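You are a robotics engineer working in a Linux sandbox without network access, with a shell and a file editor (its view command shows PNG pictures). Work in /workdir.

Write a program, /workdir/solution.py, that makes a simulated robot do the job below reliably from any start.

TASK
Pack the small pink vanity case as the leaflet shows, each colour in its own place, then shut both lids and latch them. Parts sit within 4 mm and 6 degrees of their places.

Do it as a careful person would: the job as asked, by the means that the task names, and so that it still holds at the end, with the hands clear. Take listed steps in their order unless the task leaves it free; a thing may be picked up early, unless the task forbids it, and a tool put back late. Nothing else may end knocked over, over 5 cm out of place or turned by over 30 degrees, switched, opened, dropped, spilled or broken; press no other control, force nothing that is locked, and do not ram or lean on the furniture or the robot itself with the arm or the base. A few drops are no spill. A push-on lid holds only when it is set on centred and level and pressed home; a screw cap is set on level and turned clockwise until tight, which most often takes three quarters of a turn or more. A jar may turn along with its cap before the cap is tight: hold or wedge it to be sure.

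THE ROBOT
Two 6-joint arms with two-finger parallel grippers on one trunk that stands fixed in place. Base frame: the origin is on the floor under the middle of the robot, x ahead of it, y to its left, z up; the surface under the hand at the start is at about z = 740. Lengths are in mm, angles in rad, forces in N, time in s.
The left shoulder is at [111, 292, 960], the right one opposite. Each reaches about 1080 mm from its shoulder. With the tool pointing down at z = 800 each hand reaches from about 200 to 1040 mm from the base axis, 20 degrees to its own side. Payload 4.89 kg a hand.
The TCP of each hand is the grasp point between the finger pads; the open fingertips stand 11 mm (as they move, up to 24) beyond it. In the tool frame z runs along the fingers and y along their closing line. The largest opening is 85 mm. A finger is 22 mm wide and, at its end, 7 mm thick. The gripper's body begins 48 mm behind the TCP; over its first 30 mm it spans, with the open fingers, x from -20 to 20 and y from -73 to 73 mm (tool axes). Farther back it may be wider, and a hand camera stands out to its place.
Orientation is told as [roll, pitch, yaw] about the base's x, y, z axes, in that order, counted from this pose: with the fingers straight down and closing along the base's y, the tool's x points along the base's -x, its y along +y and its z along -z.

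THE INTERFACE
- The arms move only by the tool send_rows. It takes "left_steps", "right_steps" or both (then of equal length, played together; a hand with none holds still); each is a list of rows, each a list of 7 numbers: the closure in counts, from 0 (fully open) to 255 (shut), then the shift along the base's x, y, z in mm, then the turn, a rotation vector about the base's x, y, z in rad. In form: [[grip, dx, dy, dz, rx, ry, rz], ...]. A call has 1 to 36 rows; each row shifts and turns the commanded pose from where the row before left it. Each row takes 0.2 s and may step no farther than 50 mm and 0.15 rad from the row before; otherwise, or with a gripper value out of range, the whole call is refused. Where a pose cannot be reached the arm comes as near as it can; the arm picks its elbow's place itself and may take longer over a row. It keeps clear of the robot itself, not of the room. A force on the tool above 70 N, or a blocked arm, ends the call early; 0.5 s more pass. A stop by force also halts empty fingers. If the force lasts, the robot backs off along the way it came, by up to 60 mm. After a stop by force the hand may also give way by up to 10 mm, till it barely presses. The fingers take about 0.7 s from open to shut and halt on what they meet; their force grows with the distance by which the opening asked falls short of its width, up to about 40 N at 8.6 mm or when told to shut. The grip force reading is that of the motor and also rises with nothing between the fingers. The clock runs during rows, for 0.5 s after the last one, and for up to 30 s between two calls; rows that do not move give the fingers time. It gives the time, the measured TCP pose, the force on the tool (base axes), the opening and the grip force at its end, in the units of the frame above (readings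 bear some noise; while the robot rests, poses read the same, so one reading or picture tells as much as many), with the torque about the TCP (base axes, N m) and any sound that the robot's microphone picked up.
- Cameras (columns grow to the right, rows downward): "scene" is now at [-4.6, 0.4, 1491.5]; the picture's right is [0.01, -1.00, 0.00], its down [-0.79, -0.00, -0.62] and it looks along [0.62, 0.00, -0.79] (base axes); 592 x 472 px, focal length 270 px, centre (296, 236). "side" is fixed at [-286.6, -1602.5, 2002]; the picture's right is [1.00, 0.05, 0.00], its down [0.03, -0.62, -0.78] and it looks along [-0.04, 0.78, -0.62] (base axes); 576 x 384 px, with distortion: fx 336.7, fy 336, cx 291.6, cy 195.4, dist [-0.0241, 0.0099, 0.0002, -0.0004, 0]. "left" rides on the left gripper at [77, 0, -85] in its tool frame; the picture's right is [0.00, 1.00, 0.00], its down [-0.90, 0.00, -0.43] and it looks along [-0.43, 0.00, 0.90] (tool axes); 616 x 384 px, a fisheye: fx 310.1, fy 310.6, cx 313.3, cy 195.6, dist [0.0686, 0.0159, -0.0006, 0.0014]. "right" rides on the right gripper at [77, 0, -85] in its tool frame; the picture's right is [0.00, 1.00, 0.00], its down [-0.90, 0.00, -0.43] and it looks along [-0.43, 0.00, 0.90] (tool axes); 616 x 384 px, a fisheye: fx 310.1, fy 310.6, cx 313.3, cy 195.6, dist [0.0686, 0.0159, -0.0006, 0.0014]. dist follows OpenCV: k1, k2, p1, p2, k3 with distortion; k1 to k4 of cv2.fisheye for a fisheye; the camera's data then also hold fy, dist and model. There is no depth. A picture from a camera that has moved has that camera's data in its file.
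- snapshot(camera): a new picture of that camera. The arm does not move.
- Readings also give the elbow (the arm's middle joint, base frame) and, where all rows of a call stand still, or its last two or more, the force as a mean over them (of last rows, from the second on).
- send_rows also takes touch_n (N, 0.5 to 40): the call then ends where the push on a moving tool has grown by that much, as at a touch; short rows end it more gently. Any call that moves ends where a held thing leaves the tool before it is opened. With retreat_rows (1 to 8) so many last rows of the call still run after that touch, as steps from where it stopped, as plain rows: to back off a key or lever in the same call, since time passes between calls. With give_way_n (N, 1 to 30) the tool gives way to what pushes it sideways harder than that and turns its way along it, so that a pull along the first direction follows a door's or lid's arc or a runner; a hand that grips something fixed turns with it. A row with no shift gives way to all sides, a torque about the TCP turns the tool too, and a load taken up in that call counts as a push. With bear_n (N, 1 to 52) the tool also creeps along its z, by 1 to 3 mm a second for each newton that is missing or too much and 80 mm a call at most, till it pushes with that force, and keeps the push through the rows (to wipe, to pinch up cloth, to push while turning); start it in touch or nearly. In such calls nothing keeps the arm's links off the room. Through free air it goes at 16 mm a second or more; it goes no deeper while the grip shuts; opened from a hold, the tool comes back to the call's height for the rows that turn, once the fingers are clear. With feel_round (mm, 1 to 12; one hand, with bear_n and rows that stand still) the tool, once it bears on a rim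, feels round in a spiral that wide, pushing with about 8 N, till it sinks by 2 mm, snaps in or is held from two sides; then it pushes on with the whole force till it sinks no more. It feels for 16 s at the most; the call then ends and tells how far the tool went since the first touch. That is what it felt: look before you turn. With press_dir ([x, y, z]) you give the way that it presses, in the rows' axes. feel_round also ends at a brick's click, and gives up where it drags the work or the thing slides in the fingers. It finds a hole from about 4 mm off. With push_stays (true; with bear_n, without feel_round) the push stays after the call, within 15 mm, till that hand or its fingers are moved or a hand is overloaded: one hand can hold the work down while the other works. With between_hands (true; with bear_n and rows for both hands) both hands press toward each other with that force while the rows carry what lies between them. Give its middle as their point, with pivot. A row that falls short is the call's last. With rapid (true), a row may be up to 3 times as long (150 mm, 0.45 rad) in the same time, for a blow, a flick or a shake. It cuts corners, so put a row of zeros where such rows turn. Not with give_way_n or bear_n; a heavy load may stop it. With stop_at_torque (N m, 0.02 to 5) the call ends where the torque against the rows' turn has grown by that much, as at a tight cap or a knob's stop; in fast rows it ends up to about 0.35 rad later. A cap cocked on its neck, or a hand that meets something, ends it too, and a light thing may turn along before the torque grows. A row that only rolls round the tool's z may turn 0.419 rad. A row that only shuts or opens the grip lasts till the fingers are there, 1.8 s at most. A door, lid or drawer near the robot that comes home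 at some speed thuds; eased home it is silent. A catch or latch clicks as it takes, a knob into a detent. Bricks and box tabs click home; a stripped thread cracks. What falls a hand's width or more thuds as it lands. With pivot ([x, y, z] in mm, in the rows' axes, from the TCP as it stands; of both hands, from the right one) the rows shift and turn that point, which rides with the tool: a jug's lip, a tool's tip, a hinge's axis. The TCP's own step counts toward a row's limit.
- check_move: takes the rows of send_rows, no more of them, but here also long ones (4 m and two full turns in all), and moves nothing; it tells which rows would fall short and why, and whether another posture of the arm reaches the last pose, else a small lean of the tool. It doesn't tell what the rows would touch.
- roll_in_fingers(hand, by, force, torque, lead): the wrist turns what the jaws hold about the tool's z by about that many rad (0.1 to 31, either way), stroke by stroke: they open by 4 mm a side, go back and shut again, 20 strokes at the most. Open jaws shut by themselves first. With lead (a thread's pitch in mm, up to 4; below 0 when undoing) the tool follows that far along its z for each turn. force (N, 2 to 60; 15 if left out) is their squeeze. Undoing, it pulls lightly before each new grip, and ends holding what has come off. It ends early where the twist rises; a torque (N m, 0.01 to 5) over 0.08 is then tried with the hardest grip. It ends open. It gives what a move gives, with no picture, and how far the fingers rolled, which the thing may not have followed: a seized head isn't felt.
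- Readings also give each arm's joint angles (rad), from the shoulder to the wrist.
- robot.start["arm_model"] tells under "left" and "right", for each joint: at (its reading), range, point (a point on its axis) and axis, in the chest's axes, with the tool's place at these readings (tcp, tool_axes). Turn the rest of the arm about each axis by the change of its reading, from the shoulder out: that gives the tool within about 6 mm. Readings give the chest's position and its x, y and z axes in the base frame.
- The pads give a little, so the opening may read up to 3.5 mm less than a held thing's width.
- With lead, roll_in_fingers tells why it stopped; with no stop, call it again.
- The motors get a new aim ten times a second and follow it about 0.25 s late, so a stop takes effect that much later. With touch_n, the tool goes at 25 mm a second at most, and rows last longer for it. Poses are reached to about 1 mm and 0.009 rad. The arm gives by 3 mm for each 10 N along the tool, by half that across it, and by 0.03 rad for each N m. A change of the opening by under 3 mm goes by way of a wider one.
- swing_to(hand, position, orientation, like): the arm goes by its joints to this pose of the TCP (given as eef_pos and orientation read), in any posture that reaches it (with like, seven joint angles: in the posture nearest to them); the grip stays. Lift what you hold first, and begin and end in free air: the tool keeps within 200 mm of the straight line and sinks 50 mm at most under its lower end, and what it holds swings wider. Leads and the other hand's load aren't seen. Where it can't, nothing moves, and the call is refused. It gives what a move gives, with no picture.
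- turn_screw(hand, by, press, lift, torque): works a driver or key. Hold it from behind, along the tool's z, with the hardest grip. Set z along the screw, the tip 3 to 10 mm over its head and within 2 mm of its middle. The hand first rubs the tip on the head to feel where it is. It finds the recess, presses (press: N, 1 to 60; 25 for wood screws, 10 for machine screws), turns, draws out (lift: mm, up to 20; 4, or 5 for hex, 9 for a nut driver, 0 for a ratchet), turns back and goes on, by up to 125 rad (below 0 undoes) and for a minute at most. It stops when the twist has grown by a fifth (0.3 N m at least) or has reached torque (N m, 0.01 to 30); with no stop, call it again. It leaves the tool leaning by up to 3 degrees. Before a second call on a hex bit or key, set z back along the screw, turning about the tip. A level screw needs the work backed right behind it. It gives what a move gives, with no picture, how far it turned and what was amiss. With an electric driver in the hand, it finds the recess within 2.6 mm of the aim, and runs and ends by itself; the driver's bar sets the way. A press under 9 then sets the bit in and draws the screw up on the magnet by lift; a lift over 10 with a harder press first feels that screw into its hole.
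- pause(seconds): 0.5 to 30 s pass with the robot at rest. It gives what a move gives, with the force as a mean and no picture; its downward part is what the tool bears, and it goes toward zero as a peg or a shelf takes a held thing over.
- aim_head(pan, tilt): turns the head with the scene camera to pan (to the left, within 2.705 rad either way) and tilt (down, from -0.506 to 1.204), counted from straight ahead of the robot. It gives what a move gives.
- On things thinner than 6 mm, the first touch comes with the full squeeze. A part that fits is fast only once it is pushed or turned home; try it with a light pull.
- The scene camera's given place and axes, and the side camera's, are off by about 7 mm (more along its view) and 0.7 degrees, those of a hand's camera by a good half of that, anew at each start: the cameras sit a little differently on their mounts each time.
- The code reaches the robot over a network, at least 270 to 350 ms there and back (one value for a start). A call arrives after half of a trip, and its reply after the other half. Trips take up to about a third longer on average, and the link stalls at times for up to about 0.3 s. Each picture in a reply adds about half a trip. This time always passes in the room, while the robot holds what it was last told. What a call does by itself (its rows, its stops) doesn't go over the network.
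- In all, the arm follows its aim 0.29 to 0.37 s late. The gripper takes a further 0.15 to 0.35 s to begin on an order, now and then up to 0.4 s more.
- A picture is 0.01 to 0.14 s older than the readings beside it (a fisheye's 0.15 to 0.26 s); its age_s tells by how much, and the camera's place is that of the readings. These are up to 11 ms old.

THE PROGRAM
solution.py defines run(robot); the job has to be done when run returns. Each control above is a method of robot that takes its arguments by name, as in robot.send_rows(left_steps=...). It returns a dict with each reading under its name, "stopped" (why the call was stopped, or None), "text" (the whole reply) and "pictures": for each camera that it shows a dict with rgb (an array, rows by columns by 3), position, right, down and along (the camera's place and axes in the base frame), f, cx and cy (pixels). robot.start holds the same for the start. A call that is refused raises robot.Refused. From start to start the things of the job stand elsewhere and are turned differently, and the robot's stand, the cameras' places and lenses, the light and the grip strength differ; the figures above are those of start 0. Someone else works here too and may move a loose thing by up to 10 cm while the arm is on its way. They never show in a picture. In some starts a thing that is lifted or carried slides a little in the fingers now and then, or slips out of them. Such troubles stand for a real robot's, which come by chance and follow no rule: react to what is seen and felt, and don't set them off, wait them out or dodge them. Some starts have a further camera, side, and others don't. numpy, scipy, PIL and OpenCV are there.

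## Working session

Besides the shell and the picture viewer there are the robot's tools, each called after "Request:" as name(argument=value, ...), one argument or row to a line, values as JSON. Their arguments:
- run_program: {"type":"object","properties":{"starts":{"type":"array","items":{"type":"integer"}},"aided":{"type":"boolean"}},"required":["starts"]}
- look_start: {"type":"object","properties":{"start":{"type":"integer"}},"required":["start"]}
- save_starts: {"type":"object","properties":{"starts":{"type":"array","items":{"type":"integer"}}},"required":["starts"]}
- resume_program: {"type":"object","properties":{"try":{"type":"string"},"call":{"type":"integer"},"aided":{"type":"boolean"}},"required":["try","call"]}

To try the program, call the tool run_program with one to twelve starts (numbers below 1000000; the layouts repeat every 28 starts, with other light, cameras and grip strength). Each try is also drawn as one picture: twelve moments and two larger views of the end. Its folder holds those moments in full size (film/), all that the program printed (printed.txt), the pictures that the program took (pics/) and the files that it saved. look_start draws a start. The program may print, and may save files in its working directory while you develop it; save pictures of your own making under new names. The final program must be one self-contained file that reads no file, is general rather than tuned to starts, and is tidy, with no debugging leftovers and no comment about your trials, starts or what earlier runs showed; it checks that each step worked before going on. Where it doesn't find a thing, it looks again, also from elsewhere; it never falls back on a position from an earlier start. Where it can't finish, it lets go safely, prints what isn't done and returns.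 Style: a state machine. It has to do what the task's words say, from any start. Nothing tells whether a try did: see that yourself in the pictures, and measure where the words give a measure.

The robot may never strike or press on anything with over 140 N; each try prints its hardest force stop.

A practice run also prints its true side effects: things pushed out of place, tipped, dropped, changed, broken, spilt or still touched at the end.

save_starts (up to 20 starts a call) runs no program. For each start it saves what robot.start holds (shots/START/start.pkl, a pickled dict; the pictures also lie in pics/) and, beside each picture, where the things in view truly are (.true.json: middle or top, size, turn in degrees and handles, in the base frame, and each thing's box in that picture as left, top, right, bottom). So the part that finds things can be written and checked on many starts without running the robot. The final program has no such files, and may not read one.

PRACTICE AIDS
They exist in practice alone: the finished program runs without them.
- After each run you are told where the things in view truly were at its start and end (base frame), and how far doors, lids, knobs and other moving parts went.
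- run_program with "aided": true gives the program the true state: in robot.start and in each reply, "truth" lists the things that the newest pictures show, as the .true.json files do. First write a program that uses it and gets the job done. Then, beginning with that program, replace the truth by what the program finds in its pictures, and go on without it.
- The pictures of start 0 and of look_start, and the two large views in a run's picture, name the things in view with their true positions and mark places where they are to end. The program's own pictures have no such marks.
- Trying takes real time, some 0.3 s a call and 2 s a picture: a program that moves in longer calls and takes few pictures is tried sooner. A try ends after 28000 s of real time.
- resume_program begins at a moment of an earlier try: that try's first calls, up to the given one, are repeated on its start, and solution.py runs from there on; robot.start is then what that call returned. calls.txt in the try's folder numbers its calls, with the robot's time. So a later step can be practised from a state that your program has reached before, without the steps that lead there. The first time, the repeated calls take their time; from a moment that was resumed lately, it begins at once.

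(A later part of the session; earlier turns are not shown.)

```bash
cd /workdir && python fin.py && sed -n 1,560p solution.py
```

```text
unused: []
undefined: set()
1742 lines
"""Packs the vanity case as its leaflet shows, then shuts both lids and latches them.

The left hand packs the tubes and boxes, the right hand the dividers and the tray; the idle hand's camera watches
the case. Things are found by laying their outlines onto the hand cameras' pictures, and are set down by touch.
Packer, at the end of the file, is the state machine.

Unless told otherwise, places are in the case's frame: from its middle, x to its back, y to its left, z from the floor.
"""
import collections
import functools
import math

import cv2
import numpy as np
from scipy.spatial.transform import Rotation

# ======== Geometry and cameras ========

X, Y, Z = np.eye(3)
QUARTER = math.pi / 2

TABLE, MAT, FLOOR, FOAM, LEDGE, RIM, TRAY_RIM = 740.0, 746.0, 751.0, 764.5, 830.0, 843.0, 851.0
LEAFLET_LEAN = math.radians(30)
SLOTS = (40.0, -40.0)
HOLES = ([(81.0, y, 12.0) for y in (63, 21, -21, -63)] + [(0.0, y, 15.5) for y in (56, 0, -56)]
         + [(-81.0, y, 19.0) for y in (40, -40)])


def turn(vector):
    return Rotation.from_rotvec(vector).as_matrix()


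def unit(v):
    return v / (np.linalg.norm(v, axis=-1, keepdims=True) + 1e-12)


def wrap(angle, period=2 * math.pi):
    return (angle + period / 2) % period - period / 2


def grid(*ranges):
    return np.stack(np.meshgrid(*ranges, indexing="ij"), -1).reshape(-1, len(ranges)).astype(float)


def span(low, high, step):
    return np.linspace(low, high, max(1, round(abs(high - low) / step)) + 1)


def circle(count):
    angles = np.arange(count) * 2 * math.pi / count
    return np.c_[np.cos(angles), np.sin(angles), np.zeros(count)]


def spread(points, spots):
    """The points, turned and shifted to each row (x, y, yaw) of spots."""
    c, s = np.cos(spots[:, 2:]), np.sin(spots[:, 2:])
    x, y, z = np.asarray(points, float).T
    return np.stack([spots[:, :1] + c * x - s * y, spots[:, 1:2] + s * x + c * y, z + 0 * c], -1)


def solve(misses, x, expected, doubt, noise, rounds=4):
    """Robust least squares: small misses(x), with x near what is expected."""
    x = np.array(x, float)
    for _ in range(rounds):
        r = misses(x)
        slope = np.stack([(misses(x + step) - r) / 1e-4 for step in 1e-4 * np.eye(len(x))], 1)
        change = np.zeros(len(x))
        for _ in range(6):
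            weighted = slope.T / (noise ** 2 + (r + slope @ change) ** 2 / 4)
            normal = weighted @ slope + np.diag(1 / doubt ** 2)
            change = -np.linalg.solve(normal, weighted @ r + (x - expected) / doubt ** 2)
        x += change
    return x


class Frame:
    """A place and a turn."""

    def __init__(self, origin=(0, 0, 0), axes=np.eye(3)):
        self.origin, self.axes = np.array(origin, float), np.array(axes, float)

    @staticmethod
    def level(x, y, z=0.0, yaw=0.0):
        return Frame((x, y, z), turn(yaw * Z))

    @property
    def yaw(self):
        return math.atan2(self.axes[1, 0], self.axes[0, 0])

    def out(self, points):
        return np.asarray(points, float) @ self.axes.T + self.origin

    def into(self, points):
        return (np.asarray(points, float) - self.origin) @ self.axes

    def inverse(self):
        return Frame(-self.origin @ self.axes, self.axes.T)

    def shifted(self, shift):
        return Frame(self.origin + shift, self.axes)

    def spun(self, point, angle):
        """Turned about the upright line through that point."""
        return Frame(point, turn(angle * Z)) @ self.shifted(-point)

    def nudged(self, change):
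        return Frame(self.origin + change[:3], turn(change[3:]) @ self.axes)

    def is_near(self, other, distance, angle):
        return (np.linalg.norm(self.origin - other.origin) < distance
                and np.trace(self.axes.T @ other.axes) > 1 + 2 * math.cos(angle))

    def __matmul__(self, other):
        return Frame(self.out(other.origin), self.axes @ other.axes)


def rotation_between(a, b):
    return Rotation.from_matrix(b.axes @ a.axes.T).as_rotvec()


def pixels(image, uv):
    """The image's values at uv, NaN outside it."""
    count = uv.size // 2
    padded = np.zeros((count // 64 + 1, 64, 2), np.float32)
    padded.reshape(-1, 2)[:count] = uv.reshape(-1, 2)
    values = cv2.remap(image, padded, None, cv2.INTER_LINEAR, borderValue=(math.nan,) * 4)
    return values.reshape(-1, *image.shape[2:])[:count].reshape(uv.shape[:-1] + image.shape[2:])


class View:
    """A picture with its camera."""

    def __init__(self, picture):
        u, _, vt = np.linalg.svd(np.array([picture["right"], picture["down"], picture["along"]], float).T)
        self.given = self.camera = Frame(picture["position"], u @ vt)
        self.focal = np.array([picture["f"], picture.get("fy", picture["f"])])
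        self.centre = np.array([picture["cx"], picture["cy"]])
        self.fisheye = picture["dist"] if picture.get("model") == "fisheye" else None
        self.rgb = np.asarray(picture["rgb"], np.float32)
        self.grey = self.rgb.mean(2)

    def correct(self, mount, world=Frame()):
        self.camera = world.inverse() @ self.given @ Frame().nudged(mount)
        return self

    def project(self, points):
        q = self.camera.into(points)
        if self.fisheye is None:
            return q[..., :2] / q[..., 2:] * self.focal + self.centre
        r = np.hypot(q[..., 0], q[..., 1]) + 1e-9
        t = np.arctan2(r, q[..., 2])
        t2, k = t * t, self.fisheye
        bent = t * (1 + t2 * (k[0] + t2 * (k[1] + t2 * (k[2] + t2 * k[3]))))
        return q[..., :2] * (bent / r)[..., None] * self.focal + self.centre

    def sample(self, image, points):
        return pixels(image, self.project(points))


# ======== Finding the case and the leaflet ========


def find_case(view):
    """The case's rough frame from the head camera: a bright rim round a dark inside, between dark lids."""
    xs, ys = span(-100, 100, 20), span(-70, 70, 20)
    dark = np.r_[grid(xs[3:], ys, [RIM]), grid(xs, (-130, 130), [RIM + 33])]
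    bright = np.r_[grid((-122, 122), ys, [RIM]), grid(xs, (-95, 95), [RIM])]
    front = grid([-125], ys[1:-1], (785, 800, 815))
    shade = np.clip(cv2.GaussianBlur(view.grey, (0, 0), 0.7) / np.percentile(view.grey, 85), 0, 0.8)
    pink = np.clip((view.rgb[..., 0] - view.rgb[..., 1]) / (view.grey + 20), 0, 0.25)

    def score(spots):
        lit, unlit, face = (view.sample(image, spread(points, spots)).mean(1)
                            for image, points in ((shade, bright), (shade, dark), (pink, front)))
        return np.nan_to_num(lit - 1.5 * unlit + 2 * face, nan=-9)

    spots = grid(span(300, 800, 8), span(-350, 300, 8), [0])
    spots = spots[score(spots).argmax()] + grid(span(-15, 15, 3), span(-15, 15, 3), span(-0.3, 0.3, 0.03))
    scores = score(spots)
    x, y, yaw = spots[scores.argmax()]
    return Frame.level(x, y, 0, yaw) if scores.max() > 0.3 else None


def find_leaflet(views, case):
    """The middle of the foot of the leaflet behind the case, from its four pink drawings of the shut case."""
    drawings = np.array([(0, 150, 58), (0, 25, 57), (0, -126, 53), (0, -151, 143)])
    inner = np.r_[grid([0], (-15, 15), (-12, 0, 12)), grid([0], [0], (-26, 26))]
    outer = np.r_[grid([0], (-36, 36), (-12, 0, 12)), grid([0], [0], (-39, 39))]
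    points = (drawings[:, None] + np.r_[inner, outer]).reshape(-1, 3) @ turn(LEAFLET_LEAN * Y).T + TABLE * Z
    pinks = [cv2.GaussianBlur(view.rgb @ np.float32([0.5, -1, 0.5]) / (view.grey + 40), (0, 0), 2) for view in views]

    def score(spots):
        places = case.out(spread(points, spots))
        seen = np.array([view.sample(pink, places) for view, pink in zip(views, pinks)])
        pink = (np.nansum(seen, 0) / (np.isfinite(seen).sum(0) + 0.3)).reshape(len(spots), len(drawings), 2, -1)
        return np.sqrt(np.maximum(pink.mean(3) @ (1, -1), 0)).mean(1) ** 2

    spots = grid(span(140, 340, 10), span(-250, 250, 12), span(-0.36, 0.36, 0.09))
    spots = spots[score(spots).argmax()] + grid(span(-12, 12, 2), span(-12, 12, 2), span(-0.1, 0.1, 0.02))
    scores = score(spots)
    x, y, yaw = spots[scores.argmax()]
    return Frame.level(x, y, TABLE, yaw) if scores.max() > 0.02 else None


def foam_marks():
    """Points on the rims of the foam's holes and along its slots, their normals, and which are slots."""
    ring = circle(24)
    slots = grid(SLOTS, span(-70, 70, 5), [FOAM])
    points = np.concatenate([(x, y, FOAM) + r * ring for x, y, r in HOLES] + [slots])
    normals = np.concatenate([ring] * len(HOLES) + [np.tile(X, (len(slots), 1))])
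    return points, normals, np.arange(len(points)) >= len(points) - len(slots)


def peaks(response, offsets):
    """For each row, the offset of its highest inner value, and that value (0 at the row's ends)."""
    response = np.nan_to_num(response, nan=-1e3)
    rows, best = np.arange(len(response)), response.argmax(1)
    inner = np.clip(best, 1, len(offsets) - 2)
    a, b, c = (response[rows, inner + k] for k in (-1, 0, 1))
    part = np.clip(0.5 * (a - c) / (a - 2 * b + c - 1e-9), -1, 1)
    return offsets[inner] + part * (offsets[1] - offsets[0]), np.where((best == inner) & (a + c > -500), b, 0)


def foam_offset(view, case):
    """The shift and turn that lay the foam's marks onto this one picture."""
    points, normals, slot = foam_marks()
    grey = cv2.GaussianBlur(np.log(view.grey + 8), (0, 0), 0.8)

    def best(spots):
        outer, inner = (view.sample(grey, case.out(spread(points + normals * d, spots)))
                        for d in (2.2, -1.5 * ~slot[:, None]))
        return spots[np.nan_to_num(np.clip(outer - inner, -0.15, 0.2)).sum(1).argmax()]

    spot = best(grid(span(-45, 45, 2.5), span(-45, 45, 2.5), [0]))
    for reach in (0.1, 0.025):
        spot = best(spot + grid(span(-3, 3, 1), span(-3, 3, 1), np.linspace(-reach, reach, 9)))
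    return case @ Frame.level(spot[0], spot[1], 0, spot[2])


def foam_edges(view, case, reach):
    """Where the picture shows the foam's marks: their numbers, pixels and normals in the picture."""
    points, normals, slot = foam_marks()
    offsets = span(-reach, reach, 0.25)
    grey = cv2.GaussianBlur(np.log(view.grey + 8), (0, 0), 0.6)

    def profile(shift):
        return view.sample(grey, case.out(points[:, None] + normals[:, None] * (offsets + shift)[:, None]))

    step, groove = profile(0.7) - profile(-0.7), (profile(2.4) + profile(-2.4)) / 2 - profile(0)
    found, strength = peaks(np.where(slot[:, None], groove, step), offsets)
    points = points + normals * found[:, None]
    uv = view.project(case.out(points))
    along = unit(view.project(case.out(points + np.cross(normals, Z))) - uv)
    seen = np.flatnonzero(strength > 0.04)
    return seen, uv[seen], along[seen, ::-1] * (1, -1)


def calibrate(views, case):
    """Fits the case's frame and the camera's mount to one hand's pictures of the foam."""
    points = foam_marks()[0]
    x = expected = np.r_[case.origin, case.yaw, np.zeros(6)]
    doubt = np.array([50, 50, 0.05, 1, 1.5, 1.5, 1.5, 2e-3, 2e-3, 2e-3])

    def misses(x):
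        marks = Frame.level(*x[:4]).out(points)
        return [((view.correct(x[4:]).project(marks[seen]) - uv) * normal).sum(1)
                for view, (seen, uv, normal) in zip(views, edges)]

    for reach in (3.5, 2.5, 1.75):
        case = Frame.level(*x[:4])
        edges = [foam_edges(view.correct(x[4:]), case if reach < 3 else foam_offset(view, case), reach)
                 for view in views]
        x = solve(lambda x: np.concatenate(misses(x)), x, expected, doubt, 0.3, 2)
    agreeing = [int((abs(miss) < 0.8).sum()) for miss in misses(x)]
    return (Frame.level(x[0], x[1], 0, x[3]), x[4:]) if min(agreeing) > 120 else None


# ======== The things, and finding them ========

# hue and its half width in degrees, then the ranges of saturation and of brightness (the table's is 1)
COLOURS = {
    "red": (-2, 9, 0.48, 1.0, 0.35, 2.0), "pink": (-21, 17, 0.22, 0.52, 0.5, 2.0),
    "purple": (-76, 24, 0.2, 1.0, 0.2, 2.0), "orange": (22, 8, 0.52, 1.0, 0.58, 2.0),
    "teal": (170, 17, 0.2, 1.0, 0.28, 2.0), "yellow": (47, 9, 0.38, 1.0, 0.45, 2.0),
    "blue": (227, 16, 0.18, 1.0, 0.28, 2.0), "cream": (35, 12, 0.13, 0.43, 0.58, 2.0),
    "brown": (21, 13, 0.3, 1.0, 0.22, 0.75), "gold": (39, 6, 0.52, 1.0, 0.35, 2.0),
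    "lemon": (49, 12, 0.33, 1.0, 0.42, 2.0), "green": (143, 12, 0.24, 1.0, 0.22, 2.0),
    "lilac": (-84, 16, 0.14, 0.58, 0.38, 2.0), "rose": (-16, 20, 0.08, 0.5, 0.42, 2.0),
    "white": (0, 360, -1.0, 0.2, 0.7, 3.0), "grey": (0, 360, -1.0, 0.23, 0.42, 3.0),
    "dark": (0, 360, -1.0, 0.3, -1.0, 0.66),
}


def ramp(value, middle, width):
    return np.clip(0.5 + (value - middle) / width, 0, 1)


def largest(v):
    return np.maximum(np.maximum(v[..., 0], v[..., 1]), v[..., 2])


def foam_gain(views, case):
    """The gain for each colour that makes the foam grey and the table about 1."""
    spots = case.out(grid((-55, -25, 25, 55), span(-50, 50, 5), [FOAM]))
    foam = np.nanmedian(np.concatenate([view.sample(view.rgb, spots) for view in views]), 0)
    return np.array([0.415, 0.402, 0.42]) / foam


class ColourView(View):
    """A hand camera's picture in the case's frame, with the colours evened out. lenient: for shade and sheen."""

    def __init__(self, picture, mount, case, gain, fingers, lenient):
        super().__init__(picture)
        self.lenient = lenient
        self.correct(mount, case)
        self.even = cv2.GaussianBlur((self.rgb * gain).astype(np.float32), (0, 0), 0.6)
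        self.hsv = cv2.cvtColor(np.minimum(self.even, float(252 * gain.min())), cv2.COLOR_RGB2HSV)
        self.open = np.ones_like(self.grey)
        for solid in fingers:
            cv2.fillConvexPoly(self.open, cv2.convexHull(self.project(solid.surface(12)).round().astype(np.int32)), 0)
        self.open = cv2.erode(self.open, np.ones((5, 5)))
        self.glare = ramp(np.sort(self.rgb, 2), 243, 20) @ np.float32([0, 2, 1])
        self.maps = {}

    def like(self, colour):
        """How much each pixel looks like that colour."""
        if colour not in self.maps:
            hue, width, s0, s1, v0, v1 = COLOURS[colour]
            if self.lenient:
                width, s0, s1, v0, v1 = width + 3, 0.6 * s0, s1 + 0.1, 0.45 * v0, 1.7 * v1
            h, s, v = cv2.split(self.hsv)
            self.maps[colour] = (ramp(-abs(wrap(h - hue, 360)), -width - 6 * self.glare, 8)
                                 * ramp(s, s0 * 0.64 ** self.glare, 0.1) * ramp(-s, -s1, 0.1)
                                 * ramp(v, v0, 0.14) * ramp(-v, -v1, 0.14))
        return self.maps[colour]

    def standing_out(self, colour):
        """Where that colour shows. White, like the table's own, shows only as the bright side of an edge."""
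        if colour != "white":
            return self.like(colour)
        grey = self.even.mean(2)
        return ramp(grey / (cv2.GaussianBlur(grey, (0, 0), 4) + 0.01), 1, 0.04) * self.like("grey")

    def sees(self, points, blockers):
        """Which points are in the picture, and hidden neither by the fingers nor by these solids."""
        seen = self.sample(self.open, points) > 0.5
        for solid in blockers:
            seen &= ~solid.hides(points, self.camera.origin)
        return seen


class Block:
    """A box-shaped solid."""

    def __init__(self, xs, ys, zs, frame=Frame()):
        self.low, self.high = np.sort([xs, ys, zs], axis=1).T.astype(float)
        self.frame = frame

    def moved(self, frame):
        return Block(*zip(self.low, self.high), frame @ self.frame)

    def corners(self):
        return self.frame.out(grid(*zip(self.low, self.high)))

    def surface(self, step):
        points = grid(*(span(low, high, step) for low, high in zip(self.low, self.high)))
        return self.frame.out(points[((points == self.low) | (points == self.high)).any(1)])

    def distance(self, points):
        q = self.frame.into(points)
        gap = np.maximum(self.low - q, q - self.high)
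        return np.sqrt(np.maximum(gap, 0) ** 2 @ np.ones(3)) + np.minimum(largest(gap), 0)

    def hides(self, points, eye):
        q = self.frame.into(points)
        way = self.frame.into(eye) - q + 1e-9
        a, b = (self.low - q) / way, (self.high - q) / way
        return np.maximum(largest(np.minimum(a, b)), 0.01) < np.minimum(-largest(-np.maximum(a, b)), 1)


class Rod:
    """A round solid along its frame's z."""

    def __init__(self, zs, radii, frame=Frame()):
        self.zs, self.radii, self.frame = zs, radii, frame

    def moved(self, frame):
        return Rod(self.zs, self.radii, frame @ self.frame)

    def corners(self):
        return self.frame.out(np.concatenate([circle(24) * r + z * Z for z, r in zip(self.zs, self.radii)]))

    def surface(self, step):
        ring = circle(round(2 * math.pi * max(self.radii) / step)) * max(self.radii)
        return self.frame.out(np.concatenate([ring + z * Z for z in span(self.zs[0], self.zs[-1], step)]))

    def distance(self, points):
        q = self.frame.into(points)
        side = np.hypot(q[..., 0], q[..., 1]) - max(self.radii)
        end = np.maximum(self.zs[0] - q[..., 2], q[..., 2] - self.zs[-1])
        return np.hypot(np.maximum(side, 0), np.maximum(end, 0)) + np.minimum(np.maximum(side, end), 0)


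class Thing:
    """A part to pack. pieces: what pictures show of it, with the colours. The fingers close along its y."""

    def __init__(self, name, kind, width, place, pieces, telling=0, body=None):
        self.name, self.kind, self.width, self.place, self.pieces = name, kind, width, place, pieces
        self.body = body or [piece for piece, _ in pieces]
        self.hulls = [piece.corners() for piece, _ in pieces]
        self.half = np.concatenate([solid.corners() for solid in self.body]).max(0)
        self.telling, self.slack = pieces[telling], 4.5 if kind == "box" else 8
        self.step = name.split()[-1]
        self.frame, self.score, self.packed = None, 0.0, False

    def surface(self):
        return np.concatenate([solid.surface(max(self.half) / 6) for solid in self.body])

    def solids(self, frame=None):
        return [solid.moved(frame or self.frame) for solid in self.body]

    def width_in(self, held):
        """How thick the thing is where the pads meet it. held: its frame in the tool's."""
        if abs(held.axes[1, 2]) > 0.7:
            return 2 * self.half[2]
        return 2 * self.half[1] if self.kind == "tube" and held.into(18 * Z)[2] < -4 else self.width

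    def same_place(self, frame, other, within=6.0):
        """Whether these frames are, for this thing, much the same."""
        moved = np.concatenate(self.hulls) @ (other.axes - frame.axes).T
        turned = self.half[2] * abs(other.axes - frame.axes)[:, 2].max() if self.kind == "tube" else abs(moved).max()
        return (abs(frame.into(other.origin)) < within + 0.04 * self.half).all() and turned < 1.5 * within

    def outline(self, view, frame, spacing=3.0):
        """The pieces' visible outlines: points in the thing's frame, outward normals in the picture, pieces."""
        eye = frame.into(view.camera.origin)[2]
        found, nearer = [], []
        for i in sorted(range(len(self.hulls)), key=lambda i: abs(self.hulls[i][:, 2].mean() - eye)):
            uv = view.project(frame.out(self.hulls[i]))
            order = cv2.convexHull(uv.astype(np.float32), returnPoints=False)[:, 0]
            order = np.r_[order, order[0]]
            sides = np.diff(uv[order], axis=0)
            lengths = np.r_[0, np.cumsum(np.linalg.norm(sides, axis=1))]
            count = int(np.clip(lengths[-1] / spacing, 4, 270 / spacing))
            along = (np.arange(count) + 0.5) * lengths[-1] / count
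            points = np.stack([np.interp(along, lengths, c) for c in self.hulls[i][order].T], 1)
            normals = unit(sides[:, ::-1] * (1, -1))
            at, keep = view.project(frame.out(points)), np.ones(count, bool)
            for corners, outward in nearer:
                keep &= ((at[:, None] - corners) * outward).sum(-1).max(1) > 1
            nearer.append((uv[order[:-1]], normals))
            found.append((points[keep], normals[np.searchsorted(lengths, along) - 1][keep], np.full(keep.sum(), i)))
        return [np.concatenate(column) for column in zip(*found)]

    def evidence(self, view, uv, normals, pieces, gap):
        """How much the picture shows an edge at uv, with the piece's colour inside it."""
        normals = normals.reshape(len(uv), *[1] * (uv.ndim - 2), 2)
        inside, outside = (pixels(view.even, uv + side * gap * normals) for side in (-1, 1))
        contrast = np.sqrt((inside - outside) ** 2 @ np.ones(3)) / ((inside + outside) @ np.ones(3) / 3 + 0.4)
        likeness = np.zeros(contrast.shape)
        for i in set(pieces):
            likeness[pieces == i] = pixels(view.like(self.pieces[i][1]), (uv - max(gap, 2) * normals)[pieces == i])
        return np.nan_to_num(contrast), np.nan_to_num(likeness)

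    def match(self, views, frame, blockers, shifts=np.zeros((1, 3)), gap=1.5):
        """How well the pictures show the thing at each shift from frame, and how many pictures' worth they show."""
        total, worth = np.zeros(len(shifts)), 0.0
        for view in views:
            if not np.isfinite(view.sample(view.grey, frame.origin)):
                continue
            points, normals, pieces = self.outline(view, frame, 2 * gap)
            points = frame.out(points)
            seen = view.sees(points, blockers)
            if seen.mean() > 0.3:
                uv = view.project(points[seen, None] + shifts)
                contrast, likeness = self.evidence(view, uv, normals[seen], pieces[seen], gap)
                total += (np.clip(contrast / 0.1 - 0.15, 0, 1) * likeness).sum(0) / len(seen)
                worth += seen.mean()
        return total / (worth + 0.25), worth

    def refine(self, views, frame, blockers, doubt, basis=np.eye(3), reaches=(5, 3, 2)):
        """Lays the outline onto the pictures' edges. doubt: how far frame may shift and turn, in basis's axes."""
        def placed(x):
            return frame.nudged(np.r_[basis @ x[:3], basis @ x[3:]])

        def misses(x):
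            now = placed(x)
            return np.concatenate([((view.project(now.out(points)) - uv) * normals).sum(1)
                                   for view, points, uv, normals in edges])

        x = np.zeros(6)
        for reach in reaches:
            edges, now, offsets = [], placed(x), span(-reach, reach, 0.5)
            for view in views:
                points, normals, pieces = self.outline(view, now)
                uv = view.project(now.out(points))
                contrast, likeness = self.evidence(view, uv[:, None] + normals[:, None] * offsets[:, None],
                                                   normals, pieces, 0.8)
                rough, strength = peaks(contrast * (0.1 + likeness) * (1 - 0.4 * (offsets / reach) ** 2), offsets)
                found = peaks(np.where(abs(offsets - rough[:, None]) < 1.6, contrast, 0), offsets)[0]
                good = (strength > 0.015) & view.sees(now.out(points), blockers)
                edges.append((view, points[good], (uv + normals * found[:, None])[good], normals[good]))
            x = solve(misses, x, np.zeros(6), np.array(doubt, float) / 3, 0.2 * reach, 1)
        return placed(x)


def divider(name, slot):
    pieces = [(Block((-89, 89), (-1.5, 1.5), (-30, 30)), "rose")]
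    return Thing(name + " divider", "divider", 3, Frame.level(slot, 0, FLOOR + 30, QUARTER), pieces)


def lipstick(colour, hole):
    pieces = [(Rod((-36, -11), (10.6, 10.6)), colour), (Rod((-11, -6), (10.6, 10.6)), "gold"),
              (Rod((-6, 36), (10.6, 10.6)), colour)]
    return Thing(colour + " lip colour", "tube", 21.5, Frame.level(*hole[:2], FLOOR + 36), pieces, 2)


def lacquer(colour, hole):
    pieces = [(Rod((-36, -1, 4), (14, 14, 9)), colour), (Rod((4, 36), (8.5, 7.6)), "grey")]
    return Thing(colour + " nail lacquer", "tube", 16, Frame.level(*hole[:2], FLOOR + 36), pieces)


def tint(colour, hole):
    pieces = [(Rod((-36.5, 10.5, 14.5), (17.6, 17.6, 12.5)), colour), (Rod((14.5, 36.5), (12, 12)), "gold")]
    return Thing(colour + " skin tint", "tube", 24, Frame.level(*hole[:2], FLOOR + 36.5), pieces,
                 int(colour == "cream"))


def tray():
    xs, ys = (-87.5, 87.5), (-117, 117)
    pieces = [(Block((-84, 84), (-113.6, 113.6), (0.9, 1)), "dark"), (Block((-22, 22), (-3, 3), (19.9, 20)), "grey")]
    body = ([Block(xs, ys, (-20, -17)), Block((-22, 22), (-3, 3), (-17, 20)), Block((-1.5, 1.5), ys, (-17, -7))]
            + [Block((84.5 * s, 87.5 * s), ys, (-17, 1)) for s in (1, -1)]
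            + [Block(xs, (114 * s, 117 * s), (-17, 1)) for s in (1, -1)])
    return Thing("tray", "tray", 6, Frame.level(0, 0, LEDGE + 20, QUARTER), pieces, 0, body)


def box(colour, length, back, left):
    xs = (-length / 2, length / 2)
    pieces = [(Block(xs, (-26, 26), (-10, 9.9)), "grey" if colour == "white" else colour),
              (Block(xs, (-26, 26), (9.9, 10)), colour)]
    return Thing(colour + " box", "box", 52, Frame.level(57.7 * back, 42.6 * left, LEDGE + 12.3), pieces, 1)


def packing_list():
    """The parts in the leaflet's order, each with the place that the leaflet shows for its colour."""
    return [divider("back", SLOTS[0]), divider("front", SLOTS[1]),
            *map(lipstick, ("red", "pink", "purple", "orange"), HOLES[:4]),
            *map(lacquer, ("teal", "yellow", "blue"), HOLES[4:7]), *map(tint, ("cream", "brown"), HOLES[7:]), tray(),
            box("green", 90, 1, 1), box("lemon", 70, 1, -1), box("lilac", 90, -1, 1), box("white", 90, -1, -1)]


CELL = 4.0
SURE = {"divider": 0.55, "tube": 0.55, "tray": 0.8, "box": 0.7}
FAIR = 0.82
OPEN, RAISED = math.radians(135), math.radians(72)
BODY = Block((-125, 125), (-95, 95), (MAT, RIM))
SHELL = ([Block((119.5 * s, 125 * s), (-95, 95), (MAT, RIM)) for s in (1, -1)]
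         + [Block((-125, 125), (89.5 * s, 95 * s), (MAT, RIM)) for s in (1, -1)]
```

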